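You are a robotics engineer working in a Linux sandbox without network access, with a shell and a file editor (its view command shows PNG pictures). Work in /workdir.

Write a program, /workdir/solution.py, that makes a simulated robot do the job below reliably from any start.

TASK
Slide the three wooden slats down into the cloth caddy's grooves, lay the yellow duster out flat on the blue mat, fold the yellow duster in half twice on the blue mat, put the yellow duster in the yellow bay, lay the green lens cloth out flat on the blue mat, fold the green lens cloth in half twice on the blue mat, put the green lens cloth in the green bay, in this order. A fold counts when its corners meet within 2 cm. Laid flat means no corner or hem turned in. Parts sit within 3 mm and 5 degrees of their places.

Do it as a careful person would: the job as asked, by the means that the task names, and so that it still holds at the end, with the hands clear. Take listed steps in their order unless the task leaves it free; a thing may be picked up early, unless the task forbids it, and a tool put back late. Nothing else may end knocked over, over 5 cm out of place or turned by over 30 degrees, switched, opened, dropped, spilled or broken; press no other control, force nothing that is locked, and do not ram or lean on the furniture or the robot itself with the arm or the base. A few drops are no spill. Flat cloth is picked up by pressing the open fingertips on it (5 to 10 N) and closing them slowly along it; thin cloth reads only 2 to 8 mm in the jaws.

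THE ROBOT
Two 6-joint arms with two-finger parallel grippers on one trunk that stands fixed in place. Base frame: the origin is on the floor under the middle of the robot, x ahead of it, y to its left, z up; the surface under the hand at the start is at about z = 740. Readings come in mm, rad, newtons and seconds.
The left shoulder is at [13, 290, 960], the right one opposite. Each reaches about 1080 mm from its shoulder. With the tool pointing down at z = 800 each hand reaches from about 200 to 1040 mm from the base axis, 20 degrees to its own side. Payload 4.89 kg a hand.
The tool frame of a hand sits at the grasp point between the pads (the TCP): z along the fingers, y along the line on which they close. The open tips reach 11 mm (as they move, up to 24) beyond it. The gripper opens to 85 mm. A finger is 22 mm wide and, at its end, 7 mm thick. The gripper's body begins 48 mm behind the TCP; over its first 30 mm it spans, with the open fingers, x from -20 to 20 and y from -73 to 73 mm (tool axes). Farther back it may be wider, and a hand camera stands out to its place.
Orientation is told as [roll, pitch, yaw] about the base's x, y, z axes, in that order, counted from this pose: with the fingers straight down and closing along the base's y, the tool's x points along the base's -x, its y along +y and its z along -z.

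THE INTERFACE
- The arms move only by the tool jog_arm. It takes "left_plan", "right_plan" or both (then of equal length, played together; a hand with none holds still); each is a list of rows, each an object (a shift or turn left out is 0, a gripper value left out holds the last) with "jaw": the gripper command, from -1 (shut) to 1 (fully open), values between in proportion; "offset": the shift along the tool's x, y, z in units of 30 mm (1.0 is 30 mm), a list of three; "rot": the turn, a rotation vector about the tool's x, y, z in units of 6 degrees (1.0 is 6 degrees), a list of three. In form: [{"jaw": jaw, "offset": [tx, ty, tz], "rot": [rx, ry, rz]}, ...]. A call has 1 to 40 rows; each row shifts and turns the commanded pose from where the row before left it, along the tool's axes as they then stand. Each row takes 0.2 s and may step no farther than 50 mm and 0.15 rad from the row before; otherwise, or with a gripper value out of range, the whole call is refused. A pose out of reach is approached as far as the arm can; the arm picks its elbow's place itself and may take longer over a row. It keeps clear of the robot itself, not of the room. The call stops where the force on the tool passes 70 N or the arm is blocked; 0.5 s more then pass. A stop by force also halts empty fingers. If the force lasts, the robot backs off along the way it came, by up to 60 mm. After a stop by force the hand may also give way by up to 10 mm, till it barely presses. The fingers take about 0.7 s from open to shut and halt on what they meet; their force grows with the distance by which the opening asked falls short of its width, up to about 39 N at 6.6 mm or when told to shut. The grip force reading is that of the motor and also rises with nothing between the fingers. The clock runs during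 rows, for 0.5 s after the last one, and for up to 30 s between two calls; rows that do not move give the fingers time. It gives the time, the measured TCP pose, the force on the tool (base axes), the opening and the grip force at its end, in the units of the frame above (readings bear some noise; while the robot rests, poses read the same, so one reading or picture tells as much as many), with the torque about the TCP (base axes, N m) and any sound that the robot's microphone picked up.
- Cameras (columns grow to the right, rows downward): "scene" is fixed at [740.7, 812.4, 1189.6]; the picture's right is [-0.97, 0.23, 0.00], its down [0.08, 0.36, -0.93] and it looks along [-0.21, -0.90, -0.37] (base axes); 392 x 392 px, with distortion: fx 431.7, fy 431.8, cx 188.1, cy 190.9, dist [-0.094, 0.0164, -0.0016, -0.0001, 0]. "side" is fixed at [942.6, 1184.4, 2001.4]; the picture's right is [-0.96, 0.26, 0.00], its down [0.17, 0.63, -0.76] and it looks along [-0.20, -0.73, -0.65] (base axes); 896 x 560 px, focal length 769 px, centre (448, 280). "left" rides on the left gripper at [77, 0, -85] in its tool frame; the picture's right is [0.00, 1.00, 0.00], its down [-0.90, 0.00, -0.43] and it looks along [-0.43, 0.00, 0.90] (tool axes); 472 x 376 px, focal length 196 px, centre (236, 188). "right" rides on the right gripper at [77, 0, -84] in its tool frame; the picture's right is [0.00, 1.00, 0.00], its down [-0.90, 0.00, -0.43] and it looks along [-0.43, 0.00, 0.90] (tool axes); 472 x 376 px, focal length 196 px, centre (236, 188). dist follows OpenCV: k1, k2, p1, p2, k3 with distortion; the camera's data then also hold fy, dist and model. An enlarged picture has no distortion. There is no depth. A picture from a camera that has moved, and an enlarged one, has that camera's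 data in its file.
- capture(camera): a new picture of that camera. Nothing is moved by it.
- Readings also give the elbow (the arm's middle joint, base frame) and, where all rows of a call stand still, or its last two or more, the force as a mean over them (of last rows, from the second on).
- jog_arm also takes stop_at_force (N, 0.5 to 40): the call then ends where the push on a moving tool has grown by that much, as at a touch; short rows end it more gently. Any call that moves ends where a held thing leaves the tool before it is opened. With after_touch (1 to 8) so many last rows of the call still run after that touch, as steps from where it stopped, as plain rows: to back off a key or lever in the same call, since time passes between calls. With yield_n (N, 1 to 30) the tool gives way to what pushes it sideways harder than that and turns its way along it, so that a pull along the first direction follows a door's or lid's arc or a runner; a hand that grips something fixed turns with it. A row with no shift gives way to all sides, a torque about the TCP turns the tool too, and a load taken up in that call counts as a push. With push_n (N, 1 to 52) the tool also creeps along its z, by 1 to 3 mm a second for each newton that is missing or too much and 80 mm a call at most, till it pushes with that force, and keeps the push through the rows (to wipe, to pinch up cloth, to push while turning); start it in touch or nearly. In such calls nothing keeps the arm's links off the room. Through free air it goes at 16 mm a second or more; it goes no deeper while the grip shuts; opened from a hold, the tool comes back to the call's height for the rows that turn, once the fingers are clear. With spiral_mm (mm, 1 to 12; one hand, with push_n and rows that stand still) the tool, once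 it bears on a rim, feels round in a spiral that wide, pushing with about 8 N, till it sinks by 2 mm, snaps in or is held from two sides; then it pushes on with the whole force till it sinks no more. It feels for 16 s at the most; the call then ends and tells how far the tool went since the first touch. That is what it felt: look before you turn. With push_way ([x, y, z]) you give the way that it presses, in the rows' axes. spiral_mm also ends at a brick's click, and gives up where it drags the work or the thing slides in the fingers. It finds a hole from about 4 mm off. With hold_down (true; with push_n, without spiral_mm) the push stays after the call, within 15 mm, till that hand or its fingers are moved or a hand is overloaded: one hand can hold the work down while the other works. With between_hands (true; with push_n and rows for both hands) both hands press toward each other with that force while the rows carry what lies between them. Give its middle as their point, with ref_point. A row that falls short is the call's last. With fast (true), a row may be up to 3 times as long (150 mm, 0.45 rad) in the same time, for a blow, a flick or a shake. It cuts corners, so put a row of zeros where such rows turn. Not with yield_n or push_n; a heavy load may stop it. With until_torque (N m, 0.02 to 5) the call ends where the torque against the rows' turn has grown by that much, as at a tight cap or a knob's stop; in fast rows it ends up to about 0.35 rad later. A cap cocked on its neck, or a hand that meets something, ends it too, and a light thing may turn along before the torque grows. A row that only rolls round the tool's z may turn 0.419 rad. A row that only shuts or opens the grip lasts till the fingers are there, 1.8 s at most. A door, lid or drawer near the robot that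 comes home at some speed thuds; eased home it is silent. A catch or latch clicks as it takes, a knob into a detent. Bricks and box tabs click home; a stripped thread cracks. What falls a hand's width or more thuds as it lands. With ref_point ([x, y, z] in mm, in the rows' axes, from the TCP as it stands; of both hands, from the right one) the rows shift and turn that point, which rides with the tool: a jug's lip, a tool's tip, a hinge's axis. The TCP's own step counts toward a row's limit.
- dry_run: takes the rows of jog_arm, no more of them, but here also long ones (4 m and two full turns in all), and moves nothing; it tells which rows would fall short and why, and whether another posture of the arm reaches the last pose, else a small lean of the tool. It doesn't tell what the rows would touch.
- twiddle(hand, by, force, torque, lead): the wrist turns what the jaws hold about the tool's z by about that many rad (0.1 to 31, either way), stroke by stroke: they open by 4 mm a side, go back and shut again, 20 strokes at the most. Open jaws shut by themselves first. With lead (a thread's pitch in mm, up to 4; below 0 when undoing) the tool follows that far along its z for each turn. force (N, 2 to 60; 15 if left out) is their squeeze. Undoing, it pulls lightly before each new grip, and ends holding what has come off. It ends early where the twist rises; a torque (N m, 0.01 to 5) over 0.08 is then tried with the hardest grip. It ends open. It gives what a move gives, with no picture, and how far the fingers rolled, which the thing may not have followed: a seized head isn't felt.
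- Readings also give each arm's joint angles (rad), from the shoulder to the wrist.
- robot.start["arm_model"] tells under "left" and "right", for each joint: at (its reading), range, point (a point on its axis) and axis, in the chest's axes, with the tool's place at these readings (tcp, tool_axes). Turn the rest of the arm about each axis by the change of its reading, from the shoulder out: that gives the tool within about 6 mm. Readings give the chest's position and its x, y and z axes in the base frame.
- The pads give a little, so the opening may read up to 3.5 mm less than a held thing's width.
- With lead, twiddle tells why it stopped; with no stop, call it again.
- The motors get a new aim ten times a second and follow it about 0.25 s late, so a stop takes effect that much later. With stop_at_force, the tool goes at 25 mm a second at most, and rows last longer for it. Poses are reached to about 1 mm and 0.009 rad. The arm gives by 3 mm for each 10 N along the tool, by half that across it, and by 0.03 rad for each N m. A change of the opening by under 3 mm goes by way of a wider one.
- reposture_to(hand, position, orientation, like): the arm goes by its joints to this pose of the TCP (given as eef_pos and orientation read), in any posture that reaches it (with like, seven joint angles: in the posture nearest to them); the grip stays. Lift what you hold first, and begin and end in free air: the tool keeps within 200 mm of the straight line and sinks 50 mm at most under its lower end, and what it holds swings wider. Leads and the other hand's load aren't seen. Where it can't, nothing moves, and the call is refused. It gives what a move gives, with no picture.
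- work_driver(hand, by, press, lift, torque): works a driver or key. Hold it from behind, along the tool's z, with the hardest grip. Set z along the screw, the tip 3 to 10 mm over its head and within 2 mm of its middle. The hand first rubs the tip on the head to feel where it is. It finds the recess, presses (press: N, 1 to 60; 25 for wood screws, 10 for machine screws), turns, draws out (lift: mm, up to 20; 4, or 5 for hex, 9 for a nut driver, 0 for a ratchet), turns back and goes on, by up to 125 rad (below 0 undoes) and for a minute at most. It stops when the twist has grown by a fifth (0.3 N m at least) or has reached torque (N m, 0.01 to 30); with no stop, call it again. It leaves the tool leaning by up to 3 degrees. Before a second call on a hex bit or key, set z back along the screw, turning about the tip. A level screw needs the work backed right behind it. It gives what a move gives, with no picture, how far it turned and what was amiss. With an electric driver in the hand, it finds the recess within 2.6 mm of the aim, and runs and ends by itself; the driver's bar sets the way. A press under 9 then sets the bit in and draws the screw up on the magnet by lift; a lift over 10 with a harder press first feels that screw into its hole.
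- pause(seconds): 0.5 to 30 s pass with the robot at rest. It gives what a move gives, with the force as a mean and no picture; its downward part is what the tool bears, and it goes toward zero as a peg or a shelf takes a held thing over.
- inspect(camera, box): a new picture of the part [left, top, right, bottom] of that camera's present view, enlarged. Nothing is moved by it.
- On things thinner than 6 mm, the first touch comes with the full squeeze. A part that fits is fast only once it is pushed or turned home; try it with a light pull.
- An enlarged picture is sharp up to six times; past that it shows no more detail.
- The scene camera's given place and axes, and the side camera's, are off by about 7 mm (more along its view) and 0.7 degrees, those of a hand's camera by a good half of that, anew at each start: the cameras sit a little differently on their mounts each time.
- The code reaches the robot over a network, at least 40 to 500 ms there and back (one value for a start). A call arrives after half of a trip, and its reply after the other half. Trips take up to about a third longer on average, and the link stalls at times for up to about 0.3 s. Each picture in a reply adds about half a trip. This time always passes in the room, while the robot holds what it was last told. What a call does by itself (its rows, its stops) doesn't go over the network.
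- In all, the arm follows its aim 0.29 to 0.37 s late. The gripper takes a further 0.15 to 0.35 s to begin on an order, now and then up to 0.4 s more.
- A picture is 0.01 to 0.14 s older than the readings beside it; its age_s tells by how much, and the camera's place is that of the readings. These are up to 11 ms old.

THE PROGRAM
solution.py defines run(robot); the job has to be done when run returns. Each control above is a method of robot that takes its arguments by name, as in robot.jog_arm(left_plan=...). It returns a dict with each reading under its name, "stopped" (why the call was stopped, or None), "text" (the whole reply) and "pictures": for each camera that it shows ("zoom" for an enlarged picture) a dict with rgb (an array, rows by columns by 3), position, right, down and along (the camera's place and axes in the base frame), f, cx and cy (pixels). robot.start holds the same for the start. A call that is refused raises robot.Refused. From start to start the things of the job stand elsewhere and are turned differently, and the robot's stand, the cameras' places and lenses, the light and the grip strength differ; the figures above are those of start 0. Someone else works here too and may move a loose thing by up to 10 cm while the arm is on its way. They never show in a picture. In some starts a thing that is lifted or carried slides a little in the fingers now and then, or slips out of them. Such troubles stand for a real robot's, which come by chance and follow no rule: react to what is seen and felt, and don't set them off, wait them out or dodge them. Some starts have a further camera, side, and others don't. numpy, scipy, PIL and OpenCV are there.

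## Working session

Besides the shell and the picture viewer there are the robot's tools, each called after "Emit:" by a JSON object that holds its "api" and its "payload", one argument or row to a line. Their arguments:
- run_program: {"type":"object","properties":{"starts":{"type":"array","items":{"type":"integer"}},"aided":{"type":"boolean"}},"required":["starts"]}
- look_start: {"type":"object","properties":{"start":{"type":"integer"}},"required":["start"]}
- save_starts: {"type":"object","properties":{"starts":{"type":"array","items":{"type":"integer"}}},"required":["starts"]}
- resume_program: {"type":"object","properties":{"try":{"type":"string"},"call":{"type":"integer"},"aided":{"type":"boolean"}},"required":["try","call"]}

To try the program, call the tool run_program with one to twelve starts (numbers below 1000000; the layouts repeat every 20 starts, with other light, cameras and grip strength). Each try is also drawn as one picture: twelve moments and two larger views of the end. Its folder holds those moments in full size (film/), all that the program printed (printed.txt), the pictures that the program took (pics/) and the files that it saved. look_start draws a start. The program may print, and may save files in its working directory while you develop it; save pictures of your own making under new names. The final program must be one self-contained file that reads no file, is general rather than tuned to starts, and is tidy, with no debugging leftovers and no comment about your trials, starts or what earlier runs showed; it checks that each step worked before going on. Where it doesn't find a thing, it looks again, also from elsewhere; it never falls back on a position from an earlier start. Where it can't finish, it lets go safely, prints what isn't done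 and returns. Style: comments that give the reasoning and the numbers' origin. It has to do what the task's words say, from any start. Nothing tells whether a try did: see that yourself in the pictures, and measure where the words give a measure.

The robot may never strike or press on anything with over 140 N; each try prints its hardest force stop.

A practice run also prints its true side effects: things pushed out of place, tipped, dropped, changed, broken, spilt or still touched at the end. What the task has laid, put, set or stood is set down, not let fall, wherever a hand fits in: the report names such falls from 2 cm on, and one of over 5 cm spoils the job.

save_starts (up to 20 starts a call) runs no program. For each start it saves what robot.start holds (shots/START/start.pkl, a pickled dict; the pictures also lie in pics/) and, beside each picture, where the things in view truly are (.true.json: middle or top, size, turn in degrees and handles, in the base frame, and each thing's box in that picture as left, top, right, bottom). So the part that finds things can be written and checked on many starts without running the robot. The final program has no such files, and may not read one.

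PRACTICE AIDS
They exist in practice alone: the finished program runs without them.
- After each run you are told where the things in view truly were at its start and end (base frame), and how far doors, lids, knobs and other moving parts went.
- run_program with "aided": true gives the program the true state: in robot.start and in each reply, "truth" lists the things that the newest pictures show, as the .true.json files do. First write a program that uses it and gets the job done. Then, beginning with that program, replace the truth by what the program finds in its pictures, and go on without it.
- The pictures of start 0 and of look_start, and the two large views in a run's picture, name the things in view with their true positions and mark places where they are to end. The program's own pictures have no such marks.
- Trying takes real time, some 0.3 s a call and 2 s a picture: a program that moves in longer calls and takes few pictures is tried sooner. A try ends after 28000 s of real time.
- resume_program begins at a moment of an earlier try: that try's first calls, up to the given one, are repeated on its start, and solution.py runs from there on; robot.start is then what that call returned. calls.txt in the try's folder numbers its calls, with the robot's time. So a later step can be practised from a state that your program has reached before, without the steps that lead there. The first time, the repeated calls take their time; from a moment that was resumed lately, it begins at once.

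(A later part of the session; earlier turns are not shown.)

```bash
cd /workdir; cat src/i_hold.py src/j_cloth.py
```

```text
# ---------------------------------------------------------------- holding cloth

PINCH_GAP = 32.0                    # gathers a ridge 16 mm high
HEM_STRIP = 6.0                     # the cloth under the outer fingertip, which is 7 mm thick
PINCH_N, FIRM_N = 7.0, 10.0         # the task names 5 to 10 N; several layers get the most
SMOOTH_N = 4.0                      # enough for a fingertip to take the cloth along
HOVER = 35.0
APPROACH_Z = 880.0                  # the fingertips then pass over a heap of cloth and over the caddy
# Empty jaws read 0.3 mm at most and a pinched layer 1.5 to 2.8 mm; in between, a mere wisp is held.
HELD, ONE_LAYER, TWO_LAYERS = 0.6, 1.25, 2.85
LEANS = (0.0, 0.17, -0.17, 0.3, -0.3, 0.42, -0.42)
LOOSE_LEAN = 0.3                    # on loose hems the fingertips press with a corner, at the very edge


class Nip:
    """A place to pinch. The inner finger stays at `xy` and the outer one comes toward it along
    `closing`, so that the rest of the cloth isn't pulled. `inward` is square to the edge being held.
    The hand comes down from `swoop` aside. A nip is `loose` where two hems lie free on each other."""

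    def __init__(self, xy, closing, inward=None, gap=PINCH_GAP, force=PINCH_N, loose=False):
        self.xy, self.closing = np.array(xy, float), unit(closing)
        self.inward = self.closing if inward is None else unit(inward)
        self.gap, self.force, self.loose = gap, force, loose
        self.swoop = np.zeros(2)

    def fingertips(self):
        return self.xy + 3.5 * self.closing, self.xy - (self.gap + 3.5) * self.closing


class Hold:
    """One hand or two on an edge of cloth. The edge is square to `angle`, with the left hand at its
    left end and `middle` between the fingertips. Each hand has a twist from closing along `angle`
    and a lean that keeps both fingertips level; `pitch` leans both wrists along `angle`."""

    def __init__(self, middle, angle, span, twist, lean, pitch=0.0):
        self.middle, self.angle, self.span = np.array(middle, float), angle, span
        self.twist, self.lean, self.pitch = twist, lean, pitch

    def but(self, **changes):
        return Hold(**{**vars(self), **changes})

    def at_height(self, height):
        return self.but(middle=at(self.middle, TABLE_Z + height))

    def toward(self, goal, s):
        def mix(a, b):
            return {h: mix(a[h], b[h]) for h in a} if isinstance(a, dict) else a + s * (b - a)
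        return Hold(**{name: mix(value, vars(goal)[name]) for name, value in vars(self).items()})

    def pose(self, hand):
        """With no twist the camera is on the outside; a lean is toward the camera."""
        outward = self.angle + SIDE[hand] * math.pi / 2
        camera = outward + self.twist[hand]
        axes = tool_axes(camera + math.pi, self.lean[hand] * way(camera))
        return on_tips(self.middle + at(way(outward) * self.span / 2, 0),
                       turn(at(left_of(way(self.angle)), 0) * self.pitch) @ axes)

    def poses(self):
        return {hand: self.pose(hand) for hand in self.twist}

    def open_poses(self, nips):
        return {hand: self.pose(hand).moved(at(-nip.closing * nip.gap / 2, 0)) for hand, nip in nips.items()}


def between(holds, parts):
    return [a.toward(b, (k + 1) / parts) for a, b in zip(holds, holds[1:]) for k in range(parts)]


class ClothHands:
    """Pinches, carries and lets go of cloth."""

    def __init__(self, site):
        self.site, self.arms = site, site.arms
        self.hold = self.nips = self.outer = self.open_poses = None

    def clear_of_caddy(self, pose, gap):
        """What of the fingers is lower than the caddy's top has to be outside it or inside a bay."""
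        caddy = self.site.caddy
        local = np.array([(i * wide, j * (gap / 2 + thick), SHUT_TIP - height)
                          for i in (1, -1) for j in (1, -1) for height, wide, thick in FINGER_SHAPE])
        points = pose.p + local @ pose.axes.T
        outside = (caddy.distance(points) > 6) | (points[:, 2] > FLOOR_Z + SLAT_HIGH + 4)
        bay = min((caddy.bay(YELLOW), caddy.bay(GREEN)), key=lambda middle: norm(middle - pose.p[:2]))
        along, across = np.abs((points[:, :2] - bay) @ np.array([caddy.along, caddy.across]).T).T
        inside = (along < BAY / 2 - 3) & ((across < BAY / 2 - 2) | (points[:, 2] > RIM_Z + 3))
        return bool(outside.all() or np.all(outside | inside) and caddy.distance(pose.p) < 0)

    def possible(self, holds, gap=PINCH_GAP):
        rolls = {}
        for hold in holds:
            poses = hold.poses()
            for hand, pose in poses.items():
                roll = Posture(hand, pose).roll
                if (not self.arms.can(hand, pose) or abs(roll - rolls.get(hand, roll)) > math.pi
                        or not self.clear_of_caddy(pose, gap)):
                    return False
                rolls[hand] = roll
            if len(poses) == 2 and Posture("left", poses["left"]).gap_to(Posture("right", poses["right"])) < 12:
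                return False
        return len(rolls) == 2 or self.arms.best_rest(other(hand), [hold.pose(hand) for hold in holds])[1] > 15

    def holds_for(self, nips):
        """The ways to take these nips that the arms allow, the plainest first: each hand's nip, and the hold."""
        two, options = len(nips) == 2, []
        for hands in ([HANDS, HANDS[::-1]] if two else [("left",), ("right",)]):
            by_hand = dict(zip(hands, nips))
            line = by_hand["left"].xy - by_hand["right"].xy if two else left_of(nips[0].inward)
            angle = wrap(heading(line) - math.pi / 2)
            if two and abs(angle) > 1.7:    # the arms would cross
                continue
            middle = at(np.mean([nip.xy for nip in nips], axis=0), TABLE_Z)
            for flips in itertools.product((0.0, math.pi), repeat=len(nips)):
                twist = {h: wrap(heading(by_hand[h].closing) - angle, math.pi) + flip for h, flip in zip(hands, flips)}
                allowed = [[LOOSE_LEAN * math.cos(flip)] if nip.loose else LEANS[:5 if two else 7]
                           for nip, flip in zip(nips, flips)]
                for leans in itertools.product(*allowed):
                    hold = Hold(middle, angle, norm(line) * two, twist, dict(zip(hands, leans)))
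                    cost = 3 * np.square(leans).sum() + 0.05 * sum(flips)
                    cost += 0.2 * abs(angle) if two else norm(middle - ARM_FOOT[hands[0]]) / 1500
                    options.append((cost, by_hand, hold))
        options.sort(key=lambda option: option[0])
        return ((by_hand, hold) for _, by_hand, hold in options
                if all(self.arms.can(h, pose, pose.at_height(APPROACH_Z)) for h, pose in hold.open_poses(by_hand).items())
                and self.possible([hold, hold.at_height(80)], 2 * nips[0].gap))

    def go(self, holds, speed, **options):
        """Carries the hold through these. Returns why it stopped, or None."""
        path = between([self.hold] + list(holds), 3)
        self.hold = path[-1]
        return self.arms.move({h: [step.pose(h) for step in path] for h in self.hold.twist}, speed=speed, **options)

    def holding(self):
        return all(self.arms.opening(hand) > HELD for hand in self.nips)

    def missed(self):
        """The nips at which the jaws hold less than they should."""
        return [nip for h, nip in self.nips.items() if self.arms.opening(h) < (TWO_LAYERS if nip.loose else ONE_LAYER)]

    def hover(self, nips, hold, path=()):
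        self.nips, self.hold = nips, hold
        self.open_poses = hold.open_poses(nips)
        self.outer = {h: -np.sign(pose.axes[:2, 1] @ nips[h].closing) for h, pose in self.open_poses.items()}
        self.arms.travel({h: pose.moved(at(nips[h].swoop, HOVER)) for h, pose in self.open_poses.items()}, APPROACH_Z,
                         gaps={h: nips[h].gap for h in nips}, aside=True,
                         later=[step.pose(h) for step in path for h in nips])

    def press(self, force):
        arms = self.arms
        arms.move({h: pose.raised(4) for h, pose in self.open_poses.items()}, speed=60)
        # A lighter push creeps down more slowly.
        arms.play({h: [arms.aim[h]] * (3 if force >= PINCH_N else 5) for h in self.nips}, push_n=force)

    def work_jaws(self, gaps, force):
        """Takes the jaws through these gaps, pressing down, while the inner fingers stay where they are.
        A ridge that gives way between them is told as a slip, which is no reason to stop."""
        arms = self.arms
        while all(gaps.values()):
            sideways = {h: self.outer[h] * unit(at(arms.aim[h].axes[:, 1], 0)) for h in gaps}
            poses = {h: [arms.aim[h].moved(sideways[h] * (gap - arms.gap[h]) / 2) for gap in gaps[h]] for h in gaps}
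            if SLIPPED not in (arms.play(poses, gaps, push_n=force) or ""):
                return
            gaps = {h: rest[arms.row + 1:] for h, rest in gaps.items()}

    def pinch(self):
        """Presses the open fingertips on the cloth, shuts them slowly and lifts a little. Tells whether all hold.
        Fingertips drag only the upper of two loose layers. That hand lags by two rows, so that the ridge which
        its partner raises, where the layers are joined, has brought the lower one up by then."""
        force = max(nip.force for nip in self.nips.values())
        self.press(force)
        # The gripper takes a step of under 3 mm by way of a wider opening, so no step is smaller.
        steps = int(min(nip.gap for nip in self.nips.values()) / 3.2)
        lag = {h: 2 * nip.loose for h, nip in self.nips.items()}
        rows = np.arange(1, steps + max(lag.values()) + 4)
        self.work_jaws({h: list(np.interp(rows - lag[h], (0, steps), (nip.gap, 0))) for h, nip in self.nips.items()}, force)
        before = [self.arms.opening(h) for h in self.nips]  #dev
        if not self.missed():
            self.go([self.hold.but(middle=self.hold.middle + 20 * UP)], speed=60)
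        note("pinched", list(self.nips), before, [self.arms.opening(h) for h in self.nips])  #dev
        [shot(self.arms, h, "up", (96, 140, 376, 260)) for h, nip in self.nips.items() if nip.loose]  #dev
        return not self.missed()

    def smooth_out(self, spread=0.0):
        """The pinch backward: the outer fingers draw the ridges flat, going farther where a lift has drawn
        more cloth in. With `spread` the hands then move apart by so much, since a taut hem can't stay turned in."""
        arms = self.arms
        lifted = self.hold.middle[2] > TABLE_Z + 10
        if lifted:
            self.go([self.hold.at_height(5)], speed=60)
        arms.play({h: [arms.aim[h]] * 3 for h in self.nips}, push_n=SMOOTH_N)
        rows = np.arange(1, 11)
        self.work_jaws({h: list(np.interp(rows, (0, 8), (0, nip.gap + (12 if lifted else 2))))
                        for h, nip in self.nips.items()}, SMOOTH_N)
        if spread:
            self.draw_apart(spread)
        self.withdraw()

    def draw_apart(self, distance):
        shift = at(left_of(way(self.hold.angle)) * distance / 2, 0)
        self.arms.move({h: self.arms.aim[h].moved(SIDE[h] * shift) for h in HANDS}, speed=20, still=1, push_n=SMOOTH_N)

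    def let_go(self):
        self.arms.jaws(dict.fromkeys(self.nips, PINCH_GAP))
        self.withdraw()

    def withdraw(self):
        """Straight up. Cloth can cling to shut fingertips, so these part on the way."""
        arms = self.arms
        arms.move({h: [arms.aim[h].raised(15), arms.aim[h].raised(70)] for h in self.nips}, speed=100,
                  gaps={h: max(arms.gap[h], 14.0) for h in self.nips})

    def stretch(self, most):
        """Draws the hands apart till the cloth is taut, and eases it by its stretch (about 1 N a mm)."""
        arms = self.arms
        self.go([self.hold.but(span=most)], speed=9, stop_at_force=3)
        left, right = (arms.aim[h].backed(-SHUT_TIP).p for h in HANDS)
        pull = (arms.force("right") - arms.force("left")) @ unit(left - right) / 2
        self.hold = self.hold.but(span=norm(left - right))
        note("stretched", round(self.hold.span), round(pull, 1))  #dev
        self.go([self.hold.but(span=self.hold.span - max(pull, 0.0) - 4)], speed=60)


# ---------------------------------------------------------------- laying a cloth out

CLOTH_SIDE = 273.0                  # both cloths, as measured on them
SIDE_INSET = HALF_FINGER + 2        # a finger's middle from a hem that it runs along
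SHARP = 6.5                         # blur leaves a flat corner up to 5 mm short of where its hems meet
SKIM = 3.5                          # a fingertip this high over the cloth no longer drags it
MOST_LOOKS = 90                     # a cloth is given up after so many looks, each followed by a move


def slope(hold, end, ahead, drop, pitch=0.0):
    """Holds that lay down `drop` mm of hanging cloth behind the hands, which come to rest at `end`.
    The hem is already moving when it meets the mat, so that it trails; the way is longer than the
    cloth, so that the mat draws it out."""
    def above(back, height):
        return hold.but(middle=at(end - back * ahead, TABLE_Z + height))
    last = above(0, 6).but(pitch=pitch * float(np.sign(ahead @ way(hold.angle))))
    return [above(drop + 60, drop + 30), above(drop + 45, drop + 5), above(drop - 10, drop - 32), last]


def corner_nips(tip, along, inward):
    """At a corner, for holding the hem that leaves it `along`: closing along that hem, or square to it."""
    deep = PINCH_GAP + HEM_STRIP
    return [Nip(tip + deep * along + SIDE_INSET * inward, along, inward), Nip(tip + SIDE_INSET * along + deep * inward, inward)]


def hem_nip(outline, index):
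    middle, along, _ = outline.line(index, 1, -12, 12)
    return Nip(middle + (PINCH_GAP + HEM_STRIP) * left_of(along), left_of(along))


class Flattening(ClothHands):
    def __init__(self, site, colour):
        super().__init__(site)
        self.colour = colour
        self.looks = 0
        self.misses = []            # where pinches have failed since the cloth was last moved
        self.near = self.spot = self.free = None
        self.ahead = np.array([-1.0, 0.0])      # the way in which the cloth was last laid down

    def search(self):
        """Finds the cloth roughly, anywhere on the mat, and the place to work on it: one with room
        for it turned any way, as near as may be to where both hands reach best."""
        grid, site = WHOLE_TABLE, self.site
        points = grid.points(TABLE_Z)
        for height in (1120.0, 1200.0):
            mask = (grid.classes(site.survey(height), TABLE_Z + 8) == self.colour) & (site.mat.room(points) > -40)
            parts = grid.blobs(opened(mask & (site.caddy.distance(points) > 0), 5), 3000)
            self.free = site.free_map(self.colour)
            score = np.minimum(self.free, 215) - 0.25 * np.linalg.norm(points[..., :2] - (570, 60), axis=-1)
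            self.spot = grid.xy(np.unravel_index(np.argmax(score), grid.shape))
            note("spot", self.spot, grid.value(self.free, self.spot))  #dev
            if parts:
                self.near = grid.box(parts[0])[0]
                return
        raise Trouble("it isn't in sight on the mat")

    def look(self):
        self.looks += 1
        if self.looks > MOST_LOOKS:
            raise Trouble("it doesn't get any better")
        for height in (420, 420, 500, 420, 500):
            if self.near is None:
                self.search()
            view = self.arms.look_at(at(self.near, TABLE_Z), height)
            outline = find_outline(view, self.colour, self.near, self.site.mat, self.site.caddy)
            self.near = None if outline is None else outline.middle
            if outline is not None and outline.whole:
                keep(outline, colour=self.colour)  #dev
                return outline, Quad(outline)
        raise Trouble("it isn't wholly in sight")

    def reach(self, outline, nips, hold, path=()):
        """Brings the hands over the nips. Tells whether the cloth is still where it was seen:
        if it has been moved, the mat shows through inside its outline."""
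        keep(outline, [p for n in nips.values() for p in n.fingertips()])  #dev
        try:
            self.hover(nips, hold, path)
        except Trouble:
            self.misses += [nip.xy for nip in nips.values()]
            return False
        points = outline.grid.points(CLOTH_Z)[::3, ::3]
        inside = outline.depth[::3, ::3] > 7
        bare = np.zeros(inside.shape, bool)
        for hand in nips:
            view = self.arms.look(hand, fingers=True)
            rgb, seen = view.sample(view.project(points))
            bare |= inside & seen & (colour_classes(rgb) == MAT) & (rgb.max(axis=-1) > 55)
        note("bare", opened(bare, 2).sum() * 9) if opened(bare, 2).any() else None  #dev
        return opened(bare, 2).sum() * (3 * outline.grid.cell) ** 2 < 400

    def take(self, outline, nips, hold, path):
        """Pinches the cloth up. After a miss it is left smooth."""
        if not self.reach(outline, nips, hold, path):
            return False
        if self.pinch():
            self.misses = []
            return True
        self.misses += [nip.xy for nip in self.missed()]
        self.smooth_out()
        return False

    def risk(self, outline, nip):
        """A fingertip that lands on a fold creases it for good, or keeps the other tip off the cloth."""
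        inner, outer = nip.fingertips()
        off_cloth = outline.grid.value(outline.depth, inner) < 6
        rough = max(outline.unevenness(inner, 13), outline.unevenness((inner + outer) / 2, 13))
        return 16 * min(rough, 8) + 200 * off_cloth + 70 * sum(norm(nip.xy - miss) < 15 for miss in self.misses)

    def choices(self, outline, most_hands):
        """Where to take the cloth next, the most promising first, with the length that will hang.
        Under a held stretch of hem the cloth hangs flat, so a corner and the farthest bit of hem
        that can be followed from it bring out the whole edge below that corner. The scores only
        rank: a whole hem, a part of one, a single corner, any point of the rim."""
        found, side = [], CLOTH_SIDE

        def offer(score, nips, drop):
            if len(nips) <= most_hands and (len(nips) == 1 or norm(nips[0].xy - nips[1].xy) > 55):
                found.append((score - sum(self.risk(outline, nip) for nip in nips), nips, drop))

        def nips_at(corner, sense):
            return enumerate(corner_nips(corner.tip, corner.edges[sense], corner.edges[-sense]))

        for corner, sense in itertools.product(outline.corners, (1, -1)):
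            run = outline.smooth_run(corner, sense, side + 20)
            for style, first in nips_at(corner, sense):
                for second in outline.corners:
                    # Two corners less than a side apart along the rim may be the ends of one hem.
                    length = STEP * ((second.index - corner.index) % len(outline.rim))
                    if sense == 1 and 0.55 * side < length < side + 15:
                        score = 400 if length > 0.85 * side and run > length - 20 else 310
                        for other_style, nip in nips_at(second, -1):
                            offer(score - 70 * (corner.doubt + second.doubt) - 25 * (style + other_style), [first, nip], side - 25)
                for length in np.arange(min(run, side) - 16, 75, -15):
                    nip = hem_nip(outline, corner.index + sense * int(length / STEP))
                    offer(40 + min(length, 140) + 0.1 * length - 70 * corner.doubt, [first, nip], math.hypot(side, side - length) - 30)
                offer(-10 - 70 * corner.doubt, [first], 1.41 * side - 35)
        # Hung up by any other point, the cloth ends in a corner.
        for index in range(0, len(outline.rim), 12):
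            nip = hem_nip(outline, index)
            offer(-150 + 0.3 * norm(nip.xy - outline.middle), [nip], 1.2 * side)
        found.sort(key=lambda choice: -choice[0])
        return [(nips, drop) for _, nips, drop in found]

    def has_room(self, hold, half_width):
        """The hem below this hold finds free mat."""
        ends = hold.middle[:2] + np.outer((-1, 0, 1), left_of(way(hold.angle)) * half_width)
        free = WHOLE_TABLE.value(self.free, ends)
        return self.site.caddy.distance(ends).min() > 10 and free.min() > -50 and free[1] > -30

    def lay_path(self, nips, hold, drop, face_down):
        """Up till the cloth hangs free, round to the work place and down. Returns the holds and the way."""
        two = len(nips) == 2
        # Each hand turns so that its bit of edge runs toward the other hand.
        square = hold.but(twist={h: t - wrap(heading(nips[h].inward) - hold.angle, math.pi) for h, t in hold.twist.items()},
                          lean=hold.lean if two else dict.fromkeys(nips, 0.0))
        forward = np.sign(sum(nip.inward for nip in nips.values()) @ way(hold.angle)) * (1 if face_down else -1)
        angles = (0.0, 0.35, -0.35, 0.7, -0.7) if two else hold.angle + np.radians([0, 45, -45, 90, -90, 135, -135, 180])
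        for lean, angle in itertools.product((0.0, 0.15, 0.3), angles):
            ahead = forward * way(angle)
            down = slope(square.but(angle=angle, pitch=-lean * math.cos(angle)), self.spot + ahead * (drop / 2 - 10), ahead, drop)
            up = hold.but(middle=at(hold.middle[:2] + 0.3 * (down[0].middle - hold.middle)[:2] * two, down[0].middle[2]))
            if self.has_room(down[1], CLOTH_SIDE / 2 if two else 60) and self.possible(between([hold, up] + down, 2)):
                return [up] + down, ahead
        return None

    def hang_and_lay(self, outline, choices, face_down=False):
        """Lays the cloth down anew by the first of these grips that the arms allow, or else by the
        best that they allow at all. Tells whether it was laid as asked."""
        plans = ((nips, hold, self.lay_path(nips, hold, drop, face_down)) for wanted, drop in choices[:40]
                 for nips, hold in itertools.islice(self.holds_for(wanted), 5))
        plan = next((plan for plan in plans if plan[2] is not None), None)
        if plan is None:
            note("NO PLAN")  #dev
            if any(len(nips) == 2 for nips, _ in choices[:40]):
                self.hang_and_lay(outline, self.choices(outline, 1))
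                return False
            raise Trouble("it lies out of reach")
        nips, hold, (path, ahead) = plan
        note("lay", face_down, hold.angle, hold.twist, hold.lean, path[2].angle, path[2].pitch)  #dev
        if not self.take(outline, nips, hold, path):
            return False
        self.go(path[:2], speed=200)
        if len(nips) == 2 and self.holding() and not face_down:
            self.stretch(CLOTH_SIDE + 10)
            path = [step.but(span=self.hold.span) for step in path]
        self.go(path[2:], speed=130)
        self.near, self.ahead, held = self.spot, ahead, self.holding()
        note("LOST") if not held else None  #dev
        if face_down or not held:
            self.let_go()
        else:
            self.smooth_out(spread=10 * (len(nips) == 2))
        return held

    def turn_over(self, outline, quad, worst_leads):
        """Cloth keeps a crease, and a hem that is creased downward goes under again whenever it is laid
        the same way up. Laid face down it opens. As a rule the worst hem trails, to be taken next."""
        faults = quad.hem_gaps + quad.corner_gaps + np.roll(quad.corner_gaps, -1)
        faults += [3 * max(outline.unevenness(quad.hem_middle(k) + 25 * quad.inward[k], 25), 1) for k in range(4)]
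        choices = [([Nip(tip + 35 * along + 60 * quad.inward[k], quad.inward[k]) for tip, along in quad.ends(k)], CLOTH_SIDE - 60)
                   for k in (np.argsort(-faults) + (0 if worst_leads else 2)) % 4]
        return self.hang_and_lay(outline, choices, face_down=True)

    def lay_by_last_hem(self, outline, quad):
        """Takes the hem that trailed. A corner that stands up is met from inside, which tips it outward."""
        k = quad.hem_toward(-self.ahead)
        gaps = quad.corner_gaps[[k, (k + 1) % 4]]
        if abs(quad.sides[k] - CLOTH_SIDE) > 15 or gaps.max() > 45:
            return self.hang_and_lay(outline, self.choices(outline, 2))
        ends = [corner_nips(tip, along, quad.inward[k]) for tip, along in quad.ends(k)]
        for nips, gap, (_, along) in zip(ends, gaps, quad.ends(k)):
            for nip in nips:
                nip.swoop = unit(along + quad.inward[k]) * HOVER * (gap > SHARP)
        return self.hang_and_lay(outline, [(list(pair), CLOTH_SIDE - 25) for pair in zip(*ends)])

    def draw_taut(self, outline, quad, k):
        """A fingertip on each corner of hem k draws a wrinkle or a dent out of it. False if out of reach."""
        nips = [Nip(tip + 22 * along + 14 * quad.inward[k], quad.inward[k], gap=0.0) for tip, along in quad.ends(k)]
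        nips, hold = next(self.holds_for(nips), (None, None))
        note("draw taut", k)  #dev
        if hold is not None and self.reach(outline, nips, hold):
            self.press(SMOOTH_N)
            self.draw_apart(max(CLOTH_SIDE - quad.sides[k], 0) + 12)
            self.withdraw()
        return hold is not None

    def tip_out(self, outline, quad, k):
        """A creased corner stands up or leans inward, its tip at most twice as far in as its crease.
        Fingertips that pass just over the cloth push it over, then press the crease out."""
        arms, inward, crease = self.arms, unit(quad.middle - quad.corners[k]), quad.corner_gaps[k]
        stroke = crease + 33
        nip = Nip(quad.corners[k] + (crease - 5 + stroke) * inward, inward, gap=12.0)
        end = Nip(nip.xy - stroke * inward, inward, gap=12.0)
        nips, hold = next(((n, h) for n, h in self.holds_for([nip])
                           if self.possible([h.but(middle=at(end.xy, TABLE_Z))], 2 * end.gap)), (None, None))
        note("tip out", k, round(crease), round(outline.unevenness(quad.corners[k] + (crease + 8) * inward, 12), 1), hold and hold.lean)  #dev
        if hold is None or not self.reach(outline, nips, hold):
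            return
        hand, = nips
        self.press(2)
        skim = arms.aim[hand].raised(SKIM)
        arms.move({hand: skim}, speed=20, still=1)
        arms.move({hand: skim.moved(at(-stroke * inward, 0))}, speed=40, still=1)
        shot(arms, hand, "skim", (156, 170, 316, 290))  #dev
        arms.play({hand: [arms.aim[hand]] * 5}, push_n=PINCH_N)
        self.withdraw()

    def lay_flat(self):
        """Works on the cloth till it shows four full sides and four sharp corners. Returns that look."""
        face_down, pulls, tipped, stalls, best, corner_turns = False, 0, [], 0, 0.0, 0
        for look in itertools.count():
            outline, quad = self.look()
            share = outline.area / CLOTH_SIDE ** 2
            slack = np.maximum(CLOTH_SIDE - 3 - quad.sides, quad.hem_gaps)
            note("outline", "down" if face_down else "up", round(share, 3), quad.sides, quad.corner_gaps, quad.hem_gaps, round(quad.excess), round(quad.skew))  #dev
            spread = share > 0.87 or share > 0.72 and quad.skew < 14 and quad.excess < 15
            square = share > 0.9 and quad.sides.min() > CLOTH_SIDE - 24 and quad.skew < 8 and quad.excess < 8
            # A tip that merely curls up is a few mm shorter still; it passes if nothing gets it down.
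            sharp = quad.corner_gaps.max() < SHARP + np.interp(look, (8, 20), (1.5, 5.0))
            if square and sharp and slack.max() < 7 and self.site.mat.room(quad.corners).min() > 0:
                note("FLAT")  #dev
                return outline, quad
            if square and sharp and slack.max() >= 7 and pulls < 2 and self.draw_taut(outline, quad, int(np.argmax(slack))):
                pulls += 1
                continue
            last = quad.hem_toward(-self.ahead)
            in_play = (last, (last + 1) % 4) if face_down else range(4) if square else ()
            blunt = [k for k in in_play if SHARP + 1.5 < quad.corner_gaps[k] < 36
                     and all(norm(quad.corners[k] - done) > 60 for done in tipped)]
            if blunt:
                tipped.append(quad.corners[blunt[0]])
                self.tip_out(outline, quad, blunt[0])
                continue
            pulls, tipped = 0, []
            stalls, best = (0, share) if share > best + 0.03 else (stalls + 1, best)
            if face_down:
                face_down = False
                self.lay_by_last_hem(outline, quad)
            elif spread and (share > 0.85 or stalls) and not self.misses:
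                # A crumpled corner stays so as long as it is the one that gets pinched.
                only_corners = square and quad.hem_gaps.max() < 12
                corner_turns += only_corners
                face_down = self.turn_over(outline, quad, only_corners and corner_turns % 2 == 0)
                stalls, best = 0, 0.0
            elif stalls > (2 if share < 0.65 else 4):
                # A fold that both hands keep taking along comes undone when it hangs from one point.
                self.hang_and_lay(outline, self.choices(outline, 1))
                stalls, best = 0, 0.0
            else:
                self.hang_and_lay(outline, self.choices(outline, 2))
```

```bash
cd /workdir; cat src/a_base.py src/d_arms.py src/z_trace.py
```

```text
"""Fits three slats into a caddy, then lays out, folds twice and stows two cloths.

All seeing is done with the hand cameras, which are trued up on the caddy's liners. Lengths are in
mm and angles in rad, in the base frame.
"""
import itertools
import math
import re

import cv2
import numpy as np
from scipy import ndimage, optimize
from scipy.spatial.transform import Rotation

HANDS = ("left", "right")
DOWN = np.diag([-1.0, 1.0, -1.0])   # tool axes at orientation [0, 0, 0]
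UP = np.array([0.0, 0.0, 1.0])
ROW_S = 0.2                         # a row's duration
FULL_OPEN = 85.0
SLIPPED = "left the tool"           # how the robot tells that a held thing is gone


class Trouble(Exception):
    """A step that can't be finished; the message says what is wrong."""


def unit(v):
    v = np.asarray(v, float)
    return v / max(np.linalg.norm(v), 1e-9)


def norm(v):
    return float(np.linalg.norm(v))


def at(xy, z):
    return np.array([xy[0], xy[1], z], float)


def heading(v):
    return math.atan2(v[1], v[0])


def way(angle):
    return np.array([math.cos(angle), math.sin(angle)])


def left_of(v):
    return np.array([-v[1], v[0]])


def wrap(angle, period=2 * math.pi):
    return (angle + period / 2) % period - period / 2


def turn(rotvec):
    return Rotation.from_rotvec(rotvec).as_matrix()


def rotvec_between(a, b):
    """The turn from axes a to axes b, in a's own axes."""
    return Rotation.from_matrix(a.T @ b).as_rotvec()


def tool_axes(yaw=0.0, lean=(0.0, 0.0)):
    """Fingers down, turned by yaw; the wrist then leans over toward `lean`
    (a level vector whose length is the angle)."""
    return turn([-lean[1], lean[0], 0.0]) @ turn([0.0, 0.0, yaw]) @ DOWN


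def tip_length(opening):
    """How far the fingertips reach beyond the TCP: they swing on an arc, from
    11 mm when open to 24 mm when shut (the robot's description)."""
    return 24.0 - 13.0 * (opening / FULL_OPEN) ** 2.2


SHUT_TIP = tip_length(0.0)
HALF_FINGER = 11.0
# A finger's shape, read off the hand's picture: height over the tip, half width, thickness.
FINGER_SHAPE = np.array([(0, 11, 8), (15, 11, 8), (30, 11, 8), (38, 12, 13), (45, 20, 27), (52, 20, 32), (70, 20, 45)])


def on_tips(point, axes):
    """The pose in which the shut fingertips rest at `point`; leaning, they stand on a corner."""
    return Pose(point + UP * (HALF_FINGER * abs(axes[2, 0]) + 7 * abs(axes[2, 1])) - SHUT_TIP * axes[:, 2], axes)


class Pose:
    def __init__(self, p, axes):
        self.p = np.array(p, float)
        self.axes = np.array(axes, float)

    def moved(self, shift):
        return Pose(self.p + shift, self.axes)

    def backed(self, distance):
        return self.moved(-distance * self.axes[:, 2])

    def raised(self, dz):
        return self.moved(UP * dz)

    def at_height(self, z):
        return Pose(at(self.p, z), self.axes)

    def toward(self, other, s):
        return Pose(self.p + s * (other.p - self.p),
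                    self.axes @ turn(s * rotvec_between(self.axes, other.axes)))


class Rig:
    """The robot behind absolute poses: keeps the commanded pose of each hand
    and turns paths into rows."""

    def __init__(self, robot):
        self.robot = robot
        self.reading = robot.start
        self.aim = {h: self.measured(h) for h in HANDS}
        self.gap = dict.fromkeys(HANDS, FULL_OPEN)
        self.row = 0                # the row in which the last stopped move ended
        self.mount = {h: np.zeros(6) for h in HANDS}
        self.balance = {h: np.ones(3) for h in HANDS}

    def call(self, control, **arguments):
        try:
            return getattr(self.robot, control)(**arguments)
        except self.robot.Refused as refusal:
            self.aim = {h: self.measured(h) for h in HANDS}
            raise Trouble(f"{control} was refused: {refusal}") from None

    def measured(self, hand):
        r = self.reading
        return Pose(r[hand + "_eef_pos"],
                    Rotation.from_euler("xyz", r[hand + "_orientation"]).as_matrix() @ DOWN)

    def opening(self, hand):
        return self.reading[hand + "_opening"]

    def force(self, hand):
        r = self.reading
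        return np.array(r.get(hand + "_mean force", r[hand + "_wrist_force"]), float)

    def play(self, poses, gaps=None, **options):
        """Runs through one pose (and jaw gap) per row and hand. Returns why it stopped, or None."""
        gaps = gaps or {}
        count = max(len(v) for v in list(poses.values()) + list(gaps.values()))
        for first in range(0, count, 40):
            plans = {}
            for hand in set(poses) | set(gaps):
                rows = []
                for i in range(first, min(first + 40, count)):
                    row, now = {}, self.aim[hand]
                    if hand in poses:
                        nxt = poses[hand][min(i, len(poses[hand]) - 1)]
                        row["offset"] = (now.axes.T @ (nxt.p - now.p) / 30.0).tolist()
                        row["rot"] = (rotvec_between(now.axes, nxt.axes) / math.radians(6)).tolist()
                        self.aim[hand] = nxt
                    if hand in gaps:
                        self.gap[hand] = gaps[hand][min(i, len(gaps[hand]) - 1)]
                        row["jaw"] = float(np.clip(2 * self.gap[hand] / FULL_OPEN - 1, -1, 1))
                    rows.append(row)
                plans[hand + "_plan"] = rows
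            self.reading = self.call("jog_arm", **plans, **options)
            trace(self, plans, options)  #dev
            stopped = self.reading["stopped"]
            if not stopped and "out of reach" in self.reading["text"]:
                stopped = "a pose was out of reach"
            if stopped or "push_n" in options:
                self.aim.update({h: self.measured(h) for h in set(poses) | set(gaps)})
            if stopped:
                row = re.search(r"stopped in row (\d+)", self.reading["text"])
                self.row = first + (int(row.group(1)) if row else len(rows)) - 1
                self.gap.update({h: g[min(self.row, len(g) - 1)] for h, g in gaps.items()})
                return stopped
        return None

    def move(self, goals, speed=200.0, gaps=None, still=0, **options):
        """Each hand in `goals` goes through its list of poses, the hands keeping in step.
        The last rows slow down, since the arm misses its aim in proportion to its speed.
        If a held thing slips, the move goes on; the opening tells of it afterward."""
        paths = {h: [self.aim[h]] + (g if isinstance(g, list) else [g]) for h, g in goals.items()}
        legs = len(next(iter(paths.values()))) - 1
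        step = min(speed * ROW_S, 48.0)     # a row may go 50 mm and turn 0.15 rad
        cost = [max(max(norm(p[i + 1].p - p[i].p) / step,
                        norm(rotvec_between(p[i].axes, p[i + 1].axes)) / 0.145, 1e-6)
                    for p in paths.values()) for i in range(legs)]
        marks = np.concatenate([[0.0], np.cumsum(cost)])
        ease = [0.4, 0.15] if step > 12 else []
        steps = np.array([1.0] * max(1, math.ceil(marks[-1] - sum(ease))) + ease)
        along = np.interp(np.cumsum(steps) / steps.sum() * marks[-1], marks, np.arange(legs + 1))
        legs_at = np.minimum(along.astype(int), legs - 1)
        poses = {h: [p[k].toward(p[k + 1], s - k) for k, s in zip(legs_at, along)] + [p[-1]] * still
                 for h, p in paths.items()}
        stopped = self.play(poses, {h: [g] for h, g in (gaps or {}).items()}, **options)
        if stopped and SLIPPED in stopped:
            return self.move({h: p[min(self.row, len(p) - 1):] for h, p in poses.items()}, speed, gaps, **options)
        return stopped

    def jaws(self, gaps):
        return self.play({}, {h: [g] for h, g in gaps.items()})

    def settle(self, goals, within=1.0, tries=3):
        """Takes out what the hands are off by, in free air."""
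        for _ in range(tries):
            off = [h for h, g in goals.items()
                   if norm(self.measured(h).p - g.p) > within
                   or norm(rotvec_between(self.measured(h).axes, g.axes)) > 0.005 * within]
            if not off:
                return
            for h in off:
                self.aim[h] = self.measured(h)
            self.move({h: goals[h] for h in off}, speed=40)

    def look(self, hand, box=None, fingers=False):
        """A picture of that hand's camera: the part `box` enlarged, or the whole width of it,
        with or without the rows that show the fingers."""
        if box is None:
            picture = self.call("capture", camera=hand)["pictures"][hand]
        else:
            picture = self.call("inspect", camera=hand, box=list(box))["pictures"]["zoom"]
        return View(picture, self.mount[hand], box is None and not fingers, self.balance[hand])


# ---------------------------------------------------------------- the arms in the room

# Link sizes in mm, from robot.start["arm_model"]; the two arms are mirror images.
ARM_FOOT = {"left": np.array([60.0, 420.0, 960.0]), "right": np.array([60.0, -420.0, 960.0])}
SIDE = {"left": 1.0, "right": -1.0}
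UPPER_ARM, FOREARM, WRIST_ASIDE, WRIST_OUT, WRIST_TO_TCP = 425.0, 392.0, 134.0, 100.0, 242.0
ROLL_LIMIT = 2.85                   # the last joint ends at 2.97 rad
ARM_ROOM = 35.0                     # kept between the arms in free moves
SAFE_Z = 900.0                      # a hand at this height passes over all that is on the table
FREE_SPEED = 240.0                  # about the most that plain rows allow


def other(hand):
    return "right" if hand == "left" else "left"


class Posture:
    """Where an arm's links are when its tool has a given pose (elbow up)."""

    def __init__(self, hand, pose):
        foot, z = ARM_FOOT[hand], pose.axes[:, 2]
        wrist = pose.p - WRIST_TO_TCP * z
        d = (wrist - foot)[:2]
        self.heading = heading(d) + SIDE[hand] * math.asin(min(WRIST_ASIDE / max(norm(d), 1.0), 1.0))
        ahead = at(way(self.heading), 0)
        left = at(left_of(ahead), 0)
        outward = SIDE[hand] * left
        link = unit(np.cross(z, left))
        knuckle = wrist - WRIST_OUT * link + (WRIST_ASIDE - 7) * outward
        forward, height = (knuckle - foot) @ ahead, knuckle[2] - foot[2]
        span = math.hypot(forward, height)
        bend = math.acos(np.clip((span ** 2 + UPPER_ARM ** 2 - FOREARM ** 2) / (2 * span * UPPER_ARM), -1, 1))
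        rise = math.atan2(height, forward) + bend
        elbow = foot + UPPER_ARM * (math.cos(rise) * ahead + math.sin(rise) * UP)
        self.roll = math.atan2(np.cross(link, pose.axes[:, 0]) @ z, -link @ pose.axes[:, 0])
        # Nearly stretched the arm follows badly; folded up, the hand meets the upper arm.
        # Lower than the shoulders, the wrist must also stay ahead of the beam that carries them.
        self.slack = UPPER_ARM + FOREARM - 12 - span
        self.spare = min(self.slack, forward - (150 if height < 120 else 110),
                         max(min(knuckle[0], wrist[0]) - 225, min(knuckle[2], wrist[2]) - 1000))
        camera = pose.p + pose.axes @ np.array([85.0, 0.0, -100.0])
        fingers = 45 * pose.axes[:, 1]
        self.capsules = [(foot - 138 * outward, elbow - 138 * outward, 62), (elbow - 150 * outward, elbow + 10 * outward, 62),
                         (elbow, knuckle, 48), (knuckle + 15 * outward, wrist - WRIST_OUT * link, 48),
                         (wrist - (WRIST_OUT + 15) * link, wrist, 46), (wrist - 20 * z, pose.p - 95 * z, 46),
                         (camera, pose.p + pose.axes @ np.array([-45.0, 0.0, -130.0]), 30),
                         (pose.p - 65 * z - fingers, pose.p - 65 * z + fingers, 24), (pose.p - 60 * z, pose.p + 15 * z, 16)]

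    def balls(self):
        s = np.linspace(0, 1, 9)[:, None]
        return (np.concatenate([a + s * (b - a) for a, b, _ in self.capsules]),
                np.repeat([r for _, _, r in self.capsules], len(s)))

    def gap_to(self, second):
        (p, r), (q, s) = self.balls(), second.balls()
        return float(np.min(np.linalg.norm(p[:, None] - q[None], axis=2) - r[:, None] - s[None]))


class Arms(Rig):
    """Free moves that keep off the wall, the other arm and the wrist's end stop."""

    def __init__(self, robot):
        super().__init__(robot)
        self.mat = None

    def wall_gap(self, posture):
        """A wall rises some 35 mm beyond the mat's right end: the arms stay over the mat."""
        if self.mat is None:
            return math.inf
        points, radii = posture.balls()
        return float(np.min((points[:, :2] - self.mat.middle) @ self.mat.along - radii)) + self.mat.long / 2 + 10

    def can(self, hand, *poses):
        postures = [Posture(hand, pose) for pose in poses]
        return all(p.spare > 0 and abs(p.roll) < ROLL_LIMIT and self.wall_gap(p) > 0 for p in postures)

    def rest_poses(self, hand):
        places = ((430, 480, 1080), (330, 560, 1180)) if hand == "left" else (
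            (430, -310, 1080), (330, -340, 1200), (720, -340, 1120))
        poses = [Pose(p, tool_axes()) for p in places]
        return [pose for pose in poses if self.can(hand, pose)] or poses[:1]

    def best_rest(self, idle, poses):
        """Where the idle hand can wait while the other goes through these poses, and the room left."""
        postures = [Posture(other(idle), pose) for pose in poses]
        rooms = [(rest, min(Posture(idle, rest).gap_to(p) for p in postures)) for rest in self.rest_poses(idle)]
        return max(rooms, key=lambda pair: min(pair[1], 2 * ARM_ROOM))

    def route(self, hand, goal, over):
        """Up to the height `over`, across and down, rolling the way that the wrist allows. A stretched arm
        draws back as it rises, and the way bows outward where it would fold the arm up too far."""
        start = self.aim[hand]
        first = start.at_height(max(start.p[2], over))
        first = first.moved(min(Posture(hand, first).slack, 0) * unit(at(first.p - ARM_FOOT[hand], 0)))
        last = goal.at_height(max(goal.p[2], over))
        middle = first.toward(last, 0.5)
        rolls = [Posture(hand, pose).roll for pose in (first, last)]
        if abs(rolls[1] - rolls[0]) > 2.0 or norm(rotvec_between(first.axes, last.axes)) > 2.0:
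            middle.axes = middle.axes @ turn([0, 0, Posture(hand, middle).roll - sum(rolls) / 2])
        middle = max((middle.moved((bow, 0, 0)) for bow in (0, 60, 120)), key=lambda pose: min(
            0, *(Posture(hand, pose.toward(end, s)).spare for end in (first, last) for s in (0, 0.5))))
        return [first, middle, last, goal]

    def route_gap(self, routes):
        paths = {h: [self.aim[h]] + routes.get(h, [self.aim[h]] * 4) for h in HANDS}
        return min(Posture("left", paths["left"][i].toward(paths["left"][i + 1], s))
                   .gap_to(Posture("right", paths["right"][i].toward(paths["right"][i + 1], s)))
                   for i in range(4) for s in (0.33, 0.67, 1.0))

    def go_home(self):
        """Each hand goes back to its own side, first the one that has more room to do so."""
        routes = {h: self.route(h, self.rest_poses(h)[0], SAFE_Z) for h in HANDS}
        for hand in sorted(HANDS, key=lambda h: -self.route_gap({h: routes[h]})):
            if self.move({hand: routes[hand]}) and self.aim[hand].p[2] > SAFE_Z - 40:
                self.reading = self.call("reposture_to", hand=hand, position=routes[hand][-1].p.tolist(),
                                         orientation=[0.0, 0.0, 0.0], like=list(self.robot.start[hand + "_joint angles"]))
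                self.aim[hand] = self.measured(hand)

    def travel(self, goals, over=SAFE_Z, gaps=None, still=0, aside=False, later=()):
        """Takes hands through free air. A hand that has no goal makes room if it is in the way, or
        if `aside` asks for that; it then also keeps clear of the other hand's `later` poses."""
        for attempt in range(3):
            routes = {h: self.route(h, g, over) for h, g in goals.items()}
            if len(goals) == 1 and (aside or self.route_gap(routes) < ARM_ROOM):
                hand, = goals
                idle = other(hand)
                routes[idle] = self.route(idle, self.best_rest(idle, routes[hand] + list(later))[0], SAFE_Z)
                if self.route_gap(routes) < ARM_ROOM:
                    self.move({idle: routes.pop(idle)}, speed=FREE_SPEED)
            elif attempt == 0 and self.route_gap(routes) < 0:
                self.go_home()
                continue
            stopped = self.move(routes, speed=FREE_SPEED, gaps=gaps, still=still)
            if not stopped or all(norm(self.aim[h].p - g.p) < 4 for h, g in goals.items()):
                return
            note("TRAVEL STOPPED", stopped)  #dev
            self.go_home()
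        raise Trouble("a free move was stopped: " + stopped)

    def view_pose(self, hand, target, height, yaws=(0.0,), aslant=(0.0, 0.0)):
        """A pose from which the point `target` is in the middle of the band that the fingers
        leave free. That middle lies 6 degrees ahead of the tool's z; the camera sits 77 mm
        behind the TCP and 85 mm above it. What is too far or too near is looked at aslant."""
        homeward = unit(ARM_FOOT[hand][:2] - target[:2])
        for slant, yaw, toward in itertools.product((0.0, 0.15, 0.3, 0.45, 0.6), yaws,
                                                    (homeward, -homeward, np.array([0.0, -SIDE[hand]]))):
            axes = tool_axes(yaw, aslant + slant * toward)
            ray = axes @ np.array([-0.105, 0.0, 1.0])
            pose = Pose(target + ray * height / ray[2] - axes @ np.array([77.0, 0.0, -85.0]), axes)
            if self.can(hand, pose):
                return pose
        return None

    def look_at(self, target, height, hands=HANDS, box=MIDDLE_BOX, **manner):
        """A view of `target` by the nearest of these hands that can get one."""
        for hand in sorted(hands, key=lambda h: norm((target - ARM_FOOT[h])[:2])):
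            pose = self.view_pose(hand, target, height, **manner)
            if pose is not None:
                self.travel({hand: pose}, still=1, aside=True)
                return self.look(hand, box)
        raise Trouble("no hand can look there")

    def clear_hands(self):
        """Lowers whatever is still held till it touches down, lets go and takes both hands away."""
        full = [h for h in HANDS if self.gap[h] == 0 and self.opening(h) > 0.6]
        if full:
            self.move({h: self.aim[h].at_height(TABLE_Z + SHUT_TIP) for h in full}, speed=25, stop_at_force=5)
            self.jaws({h: min(self.opening(h) + 20, FULL_OPEN) for h in full})
        self.go_home()

np.set_printoptions(precision=1, suppress=True, linewidth=200)
import time as _time, pickle as _pickle, os
_LOG = open('log.txt', 'w', buffering=1)
_T0 = _time.time()
_RIG = [None]
GO_ON = [False]
CAP = [1e9]
def trace(rig, plans, options):
    _RIG[0] = rig
    r = rig.reading
    if r['time_s'] > CAP[0]: raise TimeoutError('time cap')
    s = '   t=%.1f w=%.0f ' % (r['time_s'], _time.time() - _T0)
    for n in sorted(plans):
        h = n[:-5]
        s += '%s n%d p%s e%s F%s o%.1f | ' % (h[0], len(plans[n]), np.array(r[h + '_eef_pos']), rig.measured(h).p - rig.aim[h].p, rig.force(h), r[h + '_opening'])
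    extra = [l[:260] for l in r['text'].split('\n') if not (l.startswith(('left_', 'right_', 'time_s', 'chest', 'stops so')) or 'joints allow' in l)]
    print(s, options or '', ' / '.join(extra), file=_LOG)
    e = ' '.join(extra)
    if 'out of reach' in e or 'left the tool' in e or (r['stopped'] and 'as was asked' not in e): note('STOP', e[:150])
def note(*a):
    print('#t=%.0f' % (_RIG[0].reading['time_s'] if _RIG[0] else 0), *a, file=_LOG)
_KEPT = [0, None]
def keep(o, extra=(), colour=None):
    if _KEPT[1] is not o: _KEPT[0] += 1; o.number = _KEPT[0]; note('pic', _KEPT[0], true_cloth(colour))
    _KEPT[1] = o
    G = Grid.around(o.middle, 200, 1.0)
    rgb, _ = o.view.sample(o.view.project(G.points(741.5)))
    im = np.ascontiguousarray(np.clip(rgb * 1.15, 0, 255).astype(np.uint8)[..., ::-1])
    P = lambda xy: tuple(int(round(v)) for v in G.index(xy)[::-1])
    for p in extra: cv2.circle(im, P(p), 5, (255, 0, 255), 1)
    cv2.putText(im, 't=%.0f (%.0f,%.0f)' % (_RIG[0].reading['time_s'], *o.middle), (3, 395), cv2.FONT_HERSHEY_SIMPLEX, 0.5, (255, 255, 255), 1, cv2.LINE_AA)
    cv2.imwrite('o%02d.png' % o.number, im)
def shot(arms, hand, name, box):
    p = arms.robot.inspect(camera=hand, box=list(box))['pictures']['zoom']['rgb']
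    _KEPT[0] += 1
    cv2.imwrite('o%02d_%s.png' % (_KEPT[0], name), np.clip(p[..., ::-1] * 1.3, 0, 255).astype(np.uint8))
def guarded(f):
    def run(robot):
        import traceback
        try: f(Tap(robot))
        except Exception as e:
            note('EXC', traceback.format_exc()); print('EXC', repr(e)[:150])
    return run
_FIX = {}
def spy(arms, cam, point, half, name):
    c = arms.robot.start['pictures'][cam]
    d = np.array(point, float) - c['position']
    z = d @ c['along']; u = c['cx'] + c['f'] * (d @ c['right']) / z; v = c['cy'] + c['f'] * (d @ c['down']) / z
    r = c['f'] * half / z
    H, W = c['rgb'].shape[:2]; r = min(r, 150); u = np.clip(u, r + 1, W - r - 1); v = np.clip(v, r + 1, H - r - 1)
    try: p = arms.robot.inspect(camera=cam, box=[int(u - r), int(v - r), int(u + r), int(v + r)])['pictures']['zoom']['rgb']
    except Exception as e: return note('spy', repr(e))
    _KEPT[0] += 1
    cv2.imwrite('o%02d_%s.png' % (_KEPT[0], name), np.clip(p[..., ::-1] * 1.3, 0, 255).astype(np.uint8))
_TRUE = {}
_SLATS = []
class Tap:
    def __init__(s, r): s._r = r; s.start = r.start; s.Refused = r.Refused
    def __getattr__(s, n):
        def call(**k):
            r = getattr(s._r, n)(**k)
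            for t in r.get('truth') or []:
                _TRUE[t['name']] = t
            sl = [t for t in r.get('truth') or [] if 'slat' in t['name']]
            if sl: _SLATS[:] = sl
            return r
        return call
def true_slats():
    return [(t['centre'], t['yaw'], t['tilt']) for t in _SLATS]
def true_cloth(colour):
    t = _TRUE.get('yellow duster' if colour == YELLOW else 'green lens cloth')
    if not t or 'corners' not in t: return ''
    c = np.array(t['corners']); d = np.sort([norm(a - b) for a, b in itertools.combinations(c, 2)])
    return 'TRUE d%s z%s top %s' % (d.round().astype(int), (c[:, 2] - 740).round().astype(int), t.get('top_z', 0) - 740)
def keepview(view, points, text, name='v'):
    im = np.ascontiguousarray(np.clip(view.rgb * 1.3, 0, 255).astype(np.uint8)[..., ::-1])
    for p in view.project(points): cv2.circle(im, (int(p[0]), int(p[1])), 0, (255, 0, 255), -1)
    cv2.putText(im, text, (3, im.shape[0] - 8), cv2.FONT_HERSHEY_SIMPLEX, 0.8, (255, 255, 255), 2, cv2.LINE_AA)
    _KEPT[0] += 1
    cv2.imwrite('o%02d_%s.png' % (_KEPT[0], name), im)
def keepslat(views, slat):
    ims = []
    for v in views:
        im = np.ascontiguousarray(np.clip(v.rgb * 1.2, 0, 255).astype(np.uint8)[..., ::-1])
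        cv2.polylines(im, [cv2.convexHull(np.rint(v.project(slat.corners())).astype(np.int32))], True, (255, 0, 255), 1)
        ims.append(im)
    _KEPT[0] += 1
    cv2.imwrite('o%02d_fallen.png' % _KEPT[0], np.hstack(ims))
def start_number():
    return int(os.getcwd().split('start')[-1])
def dump(d):
    _pickle.dump(d, open('o%02d.pkl' % _KEPT[0], 'wb'))
```

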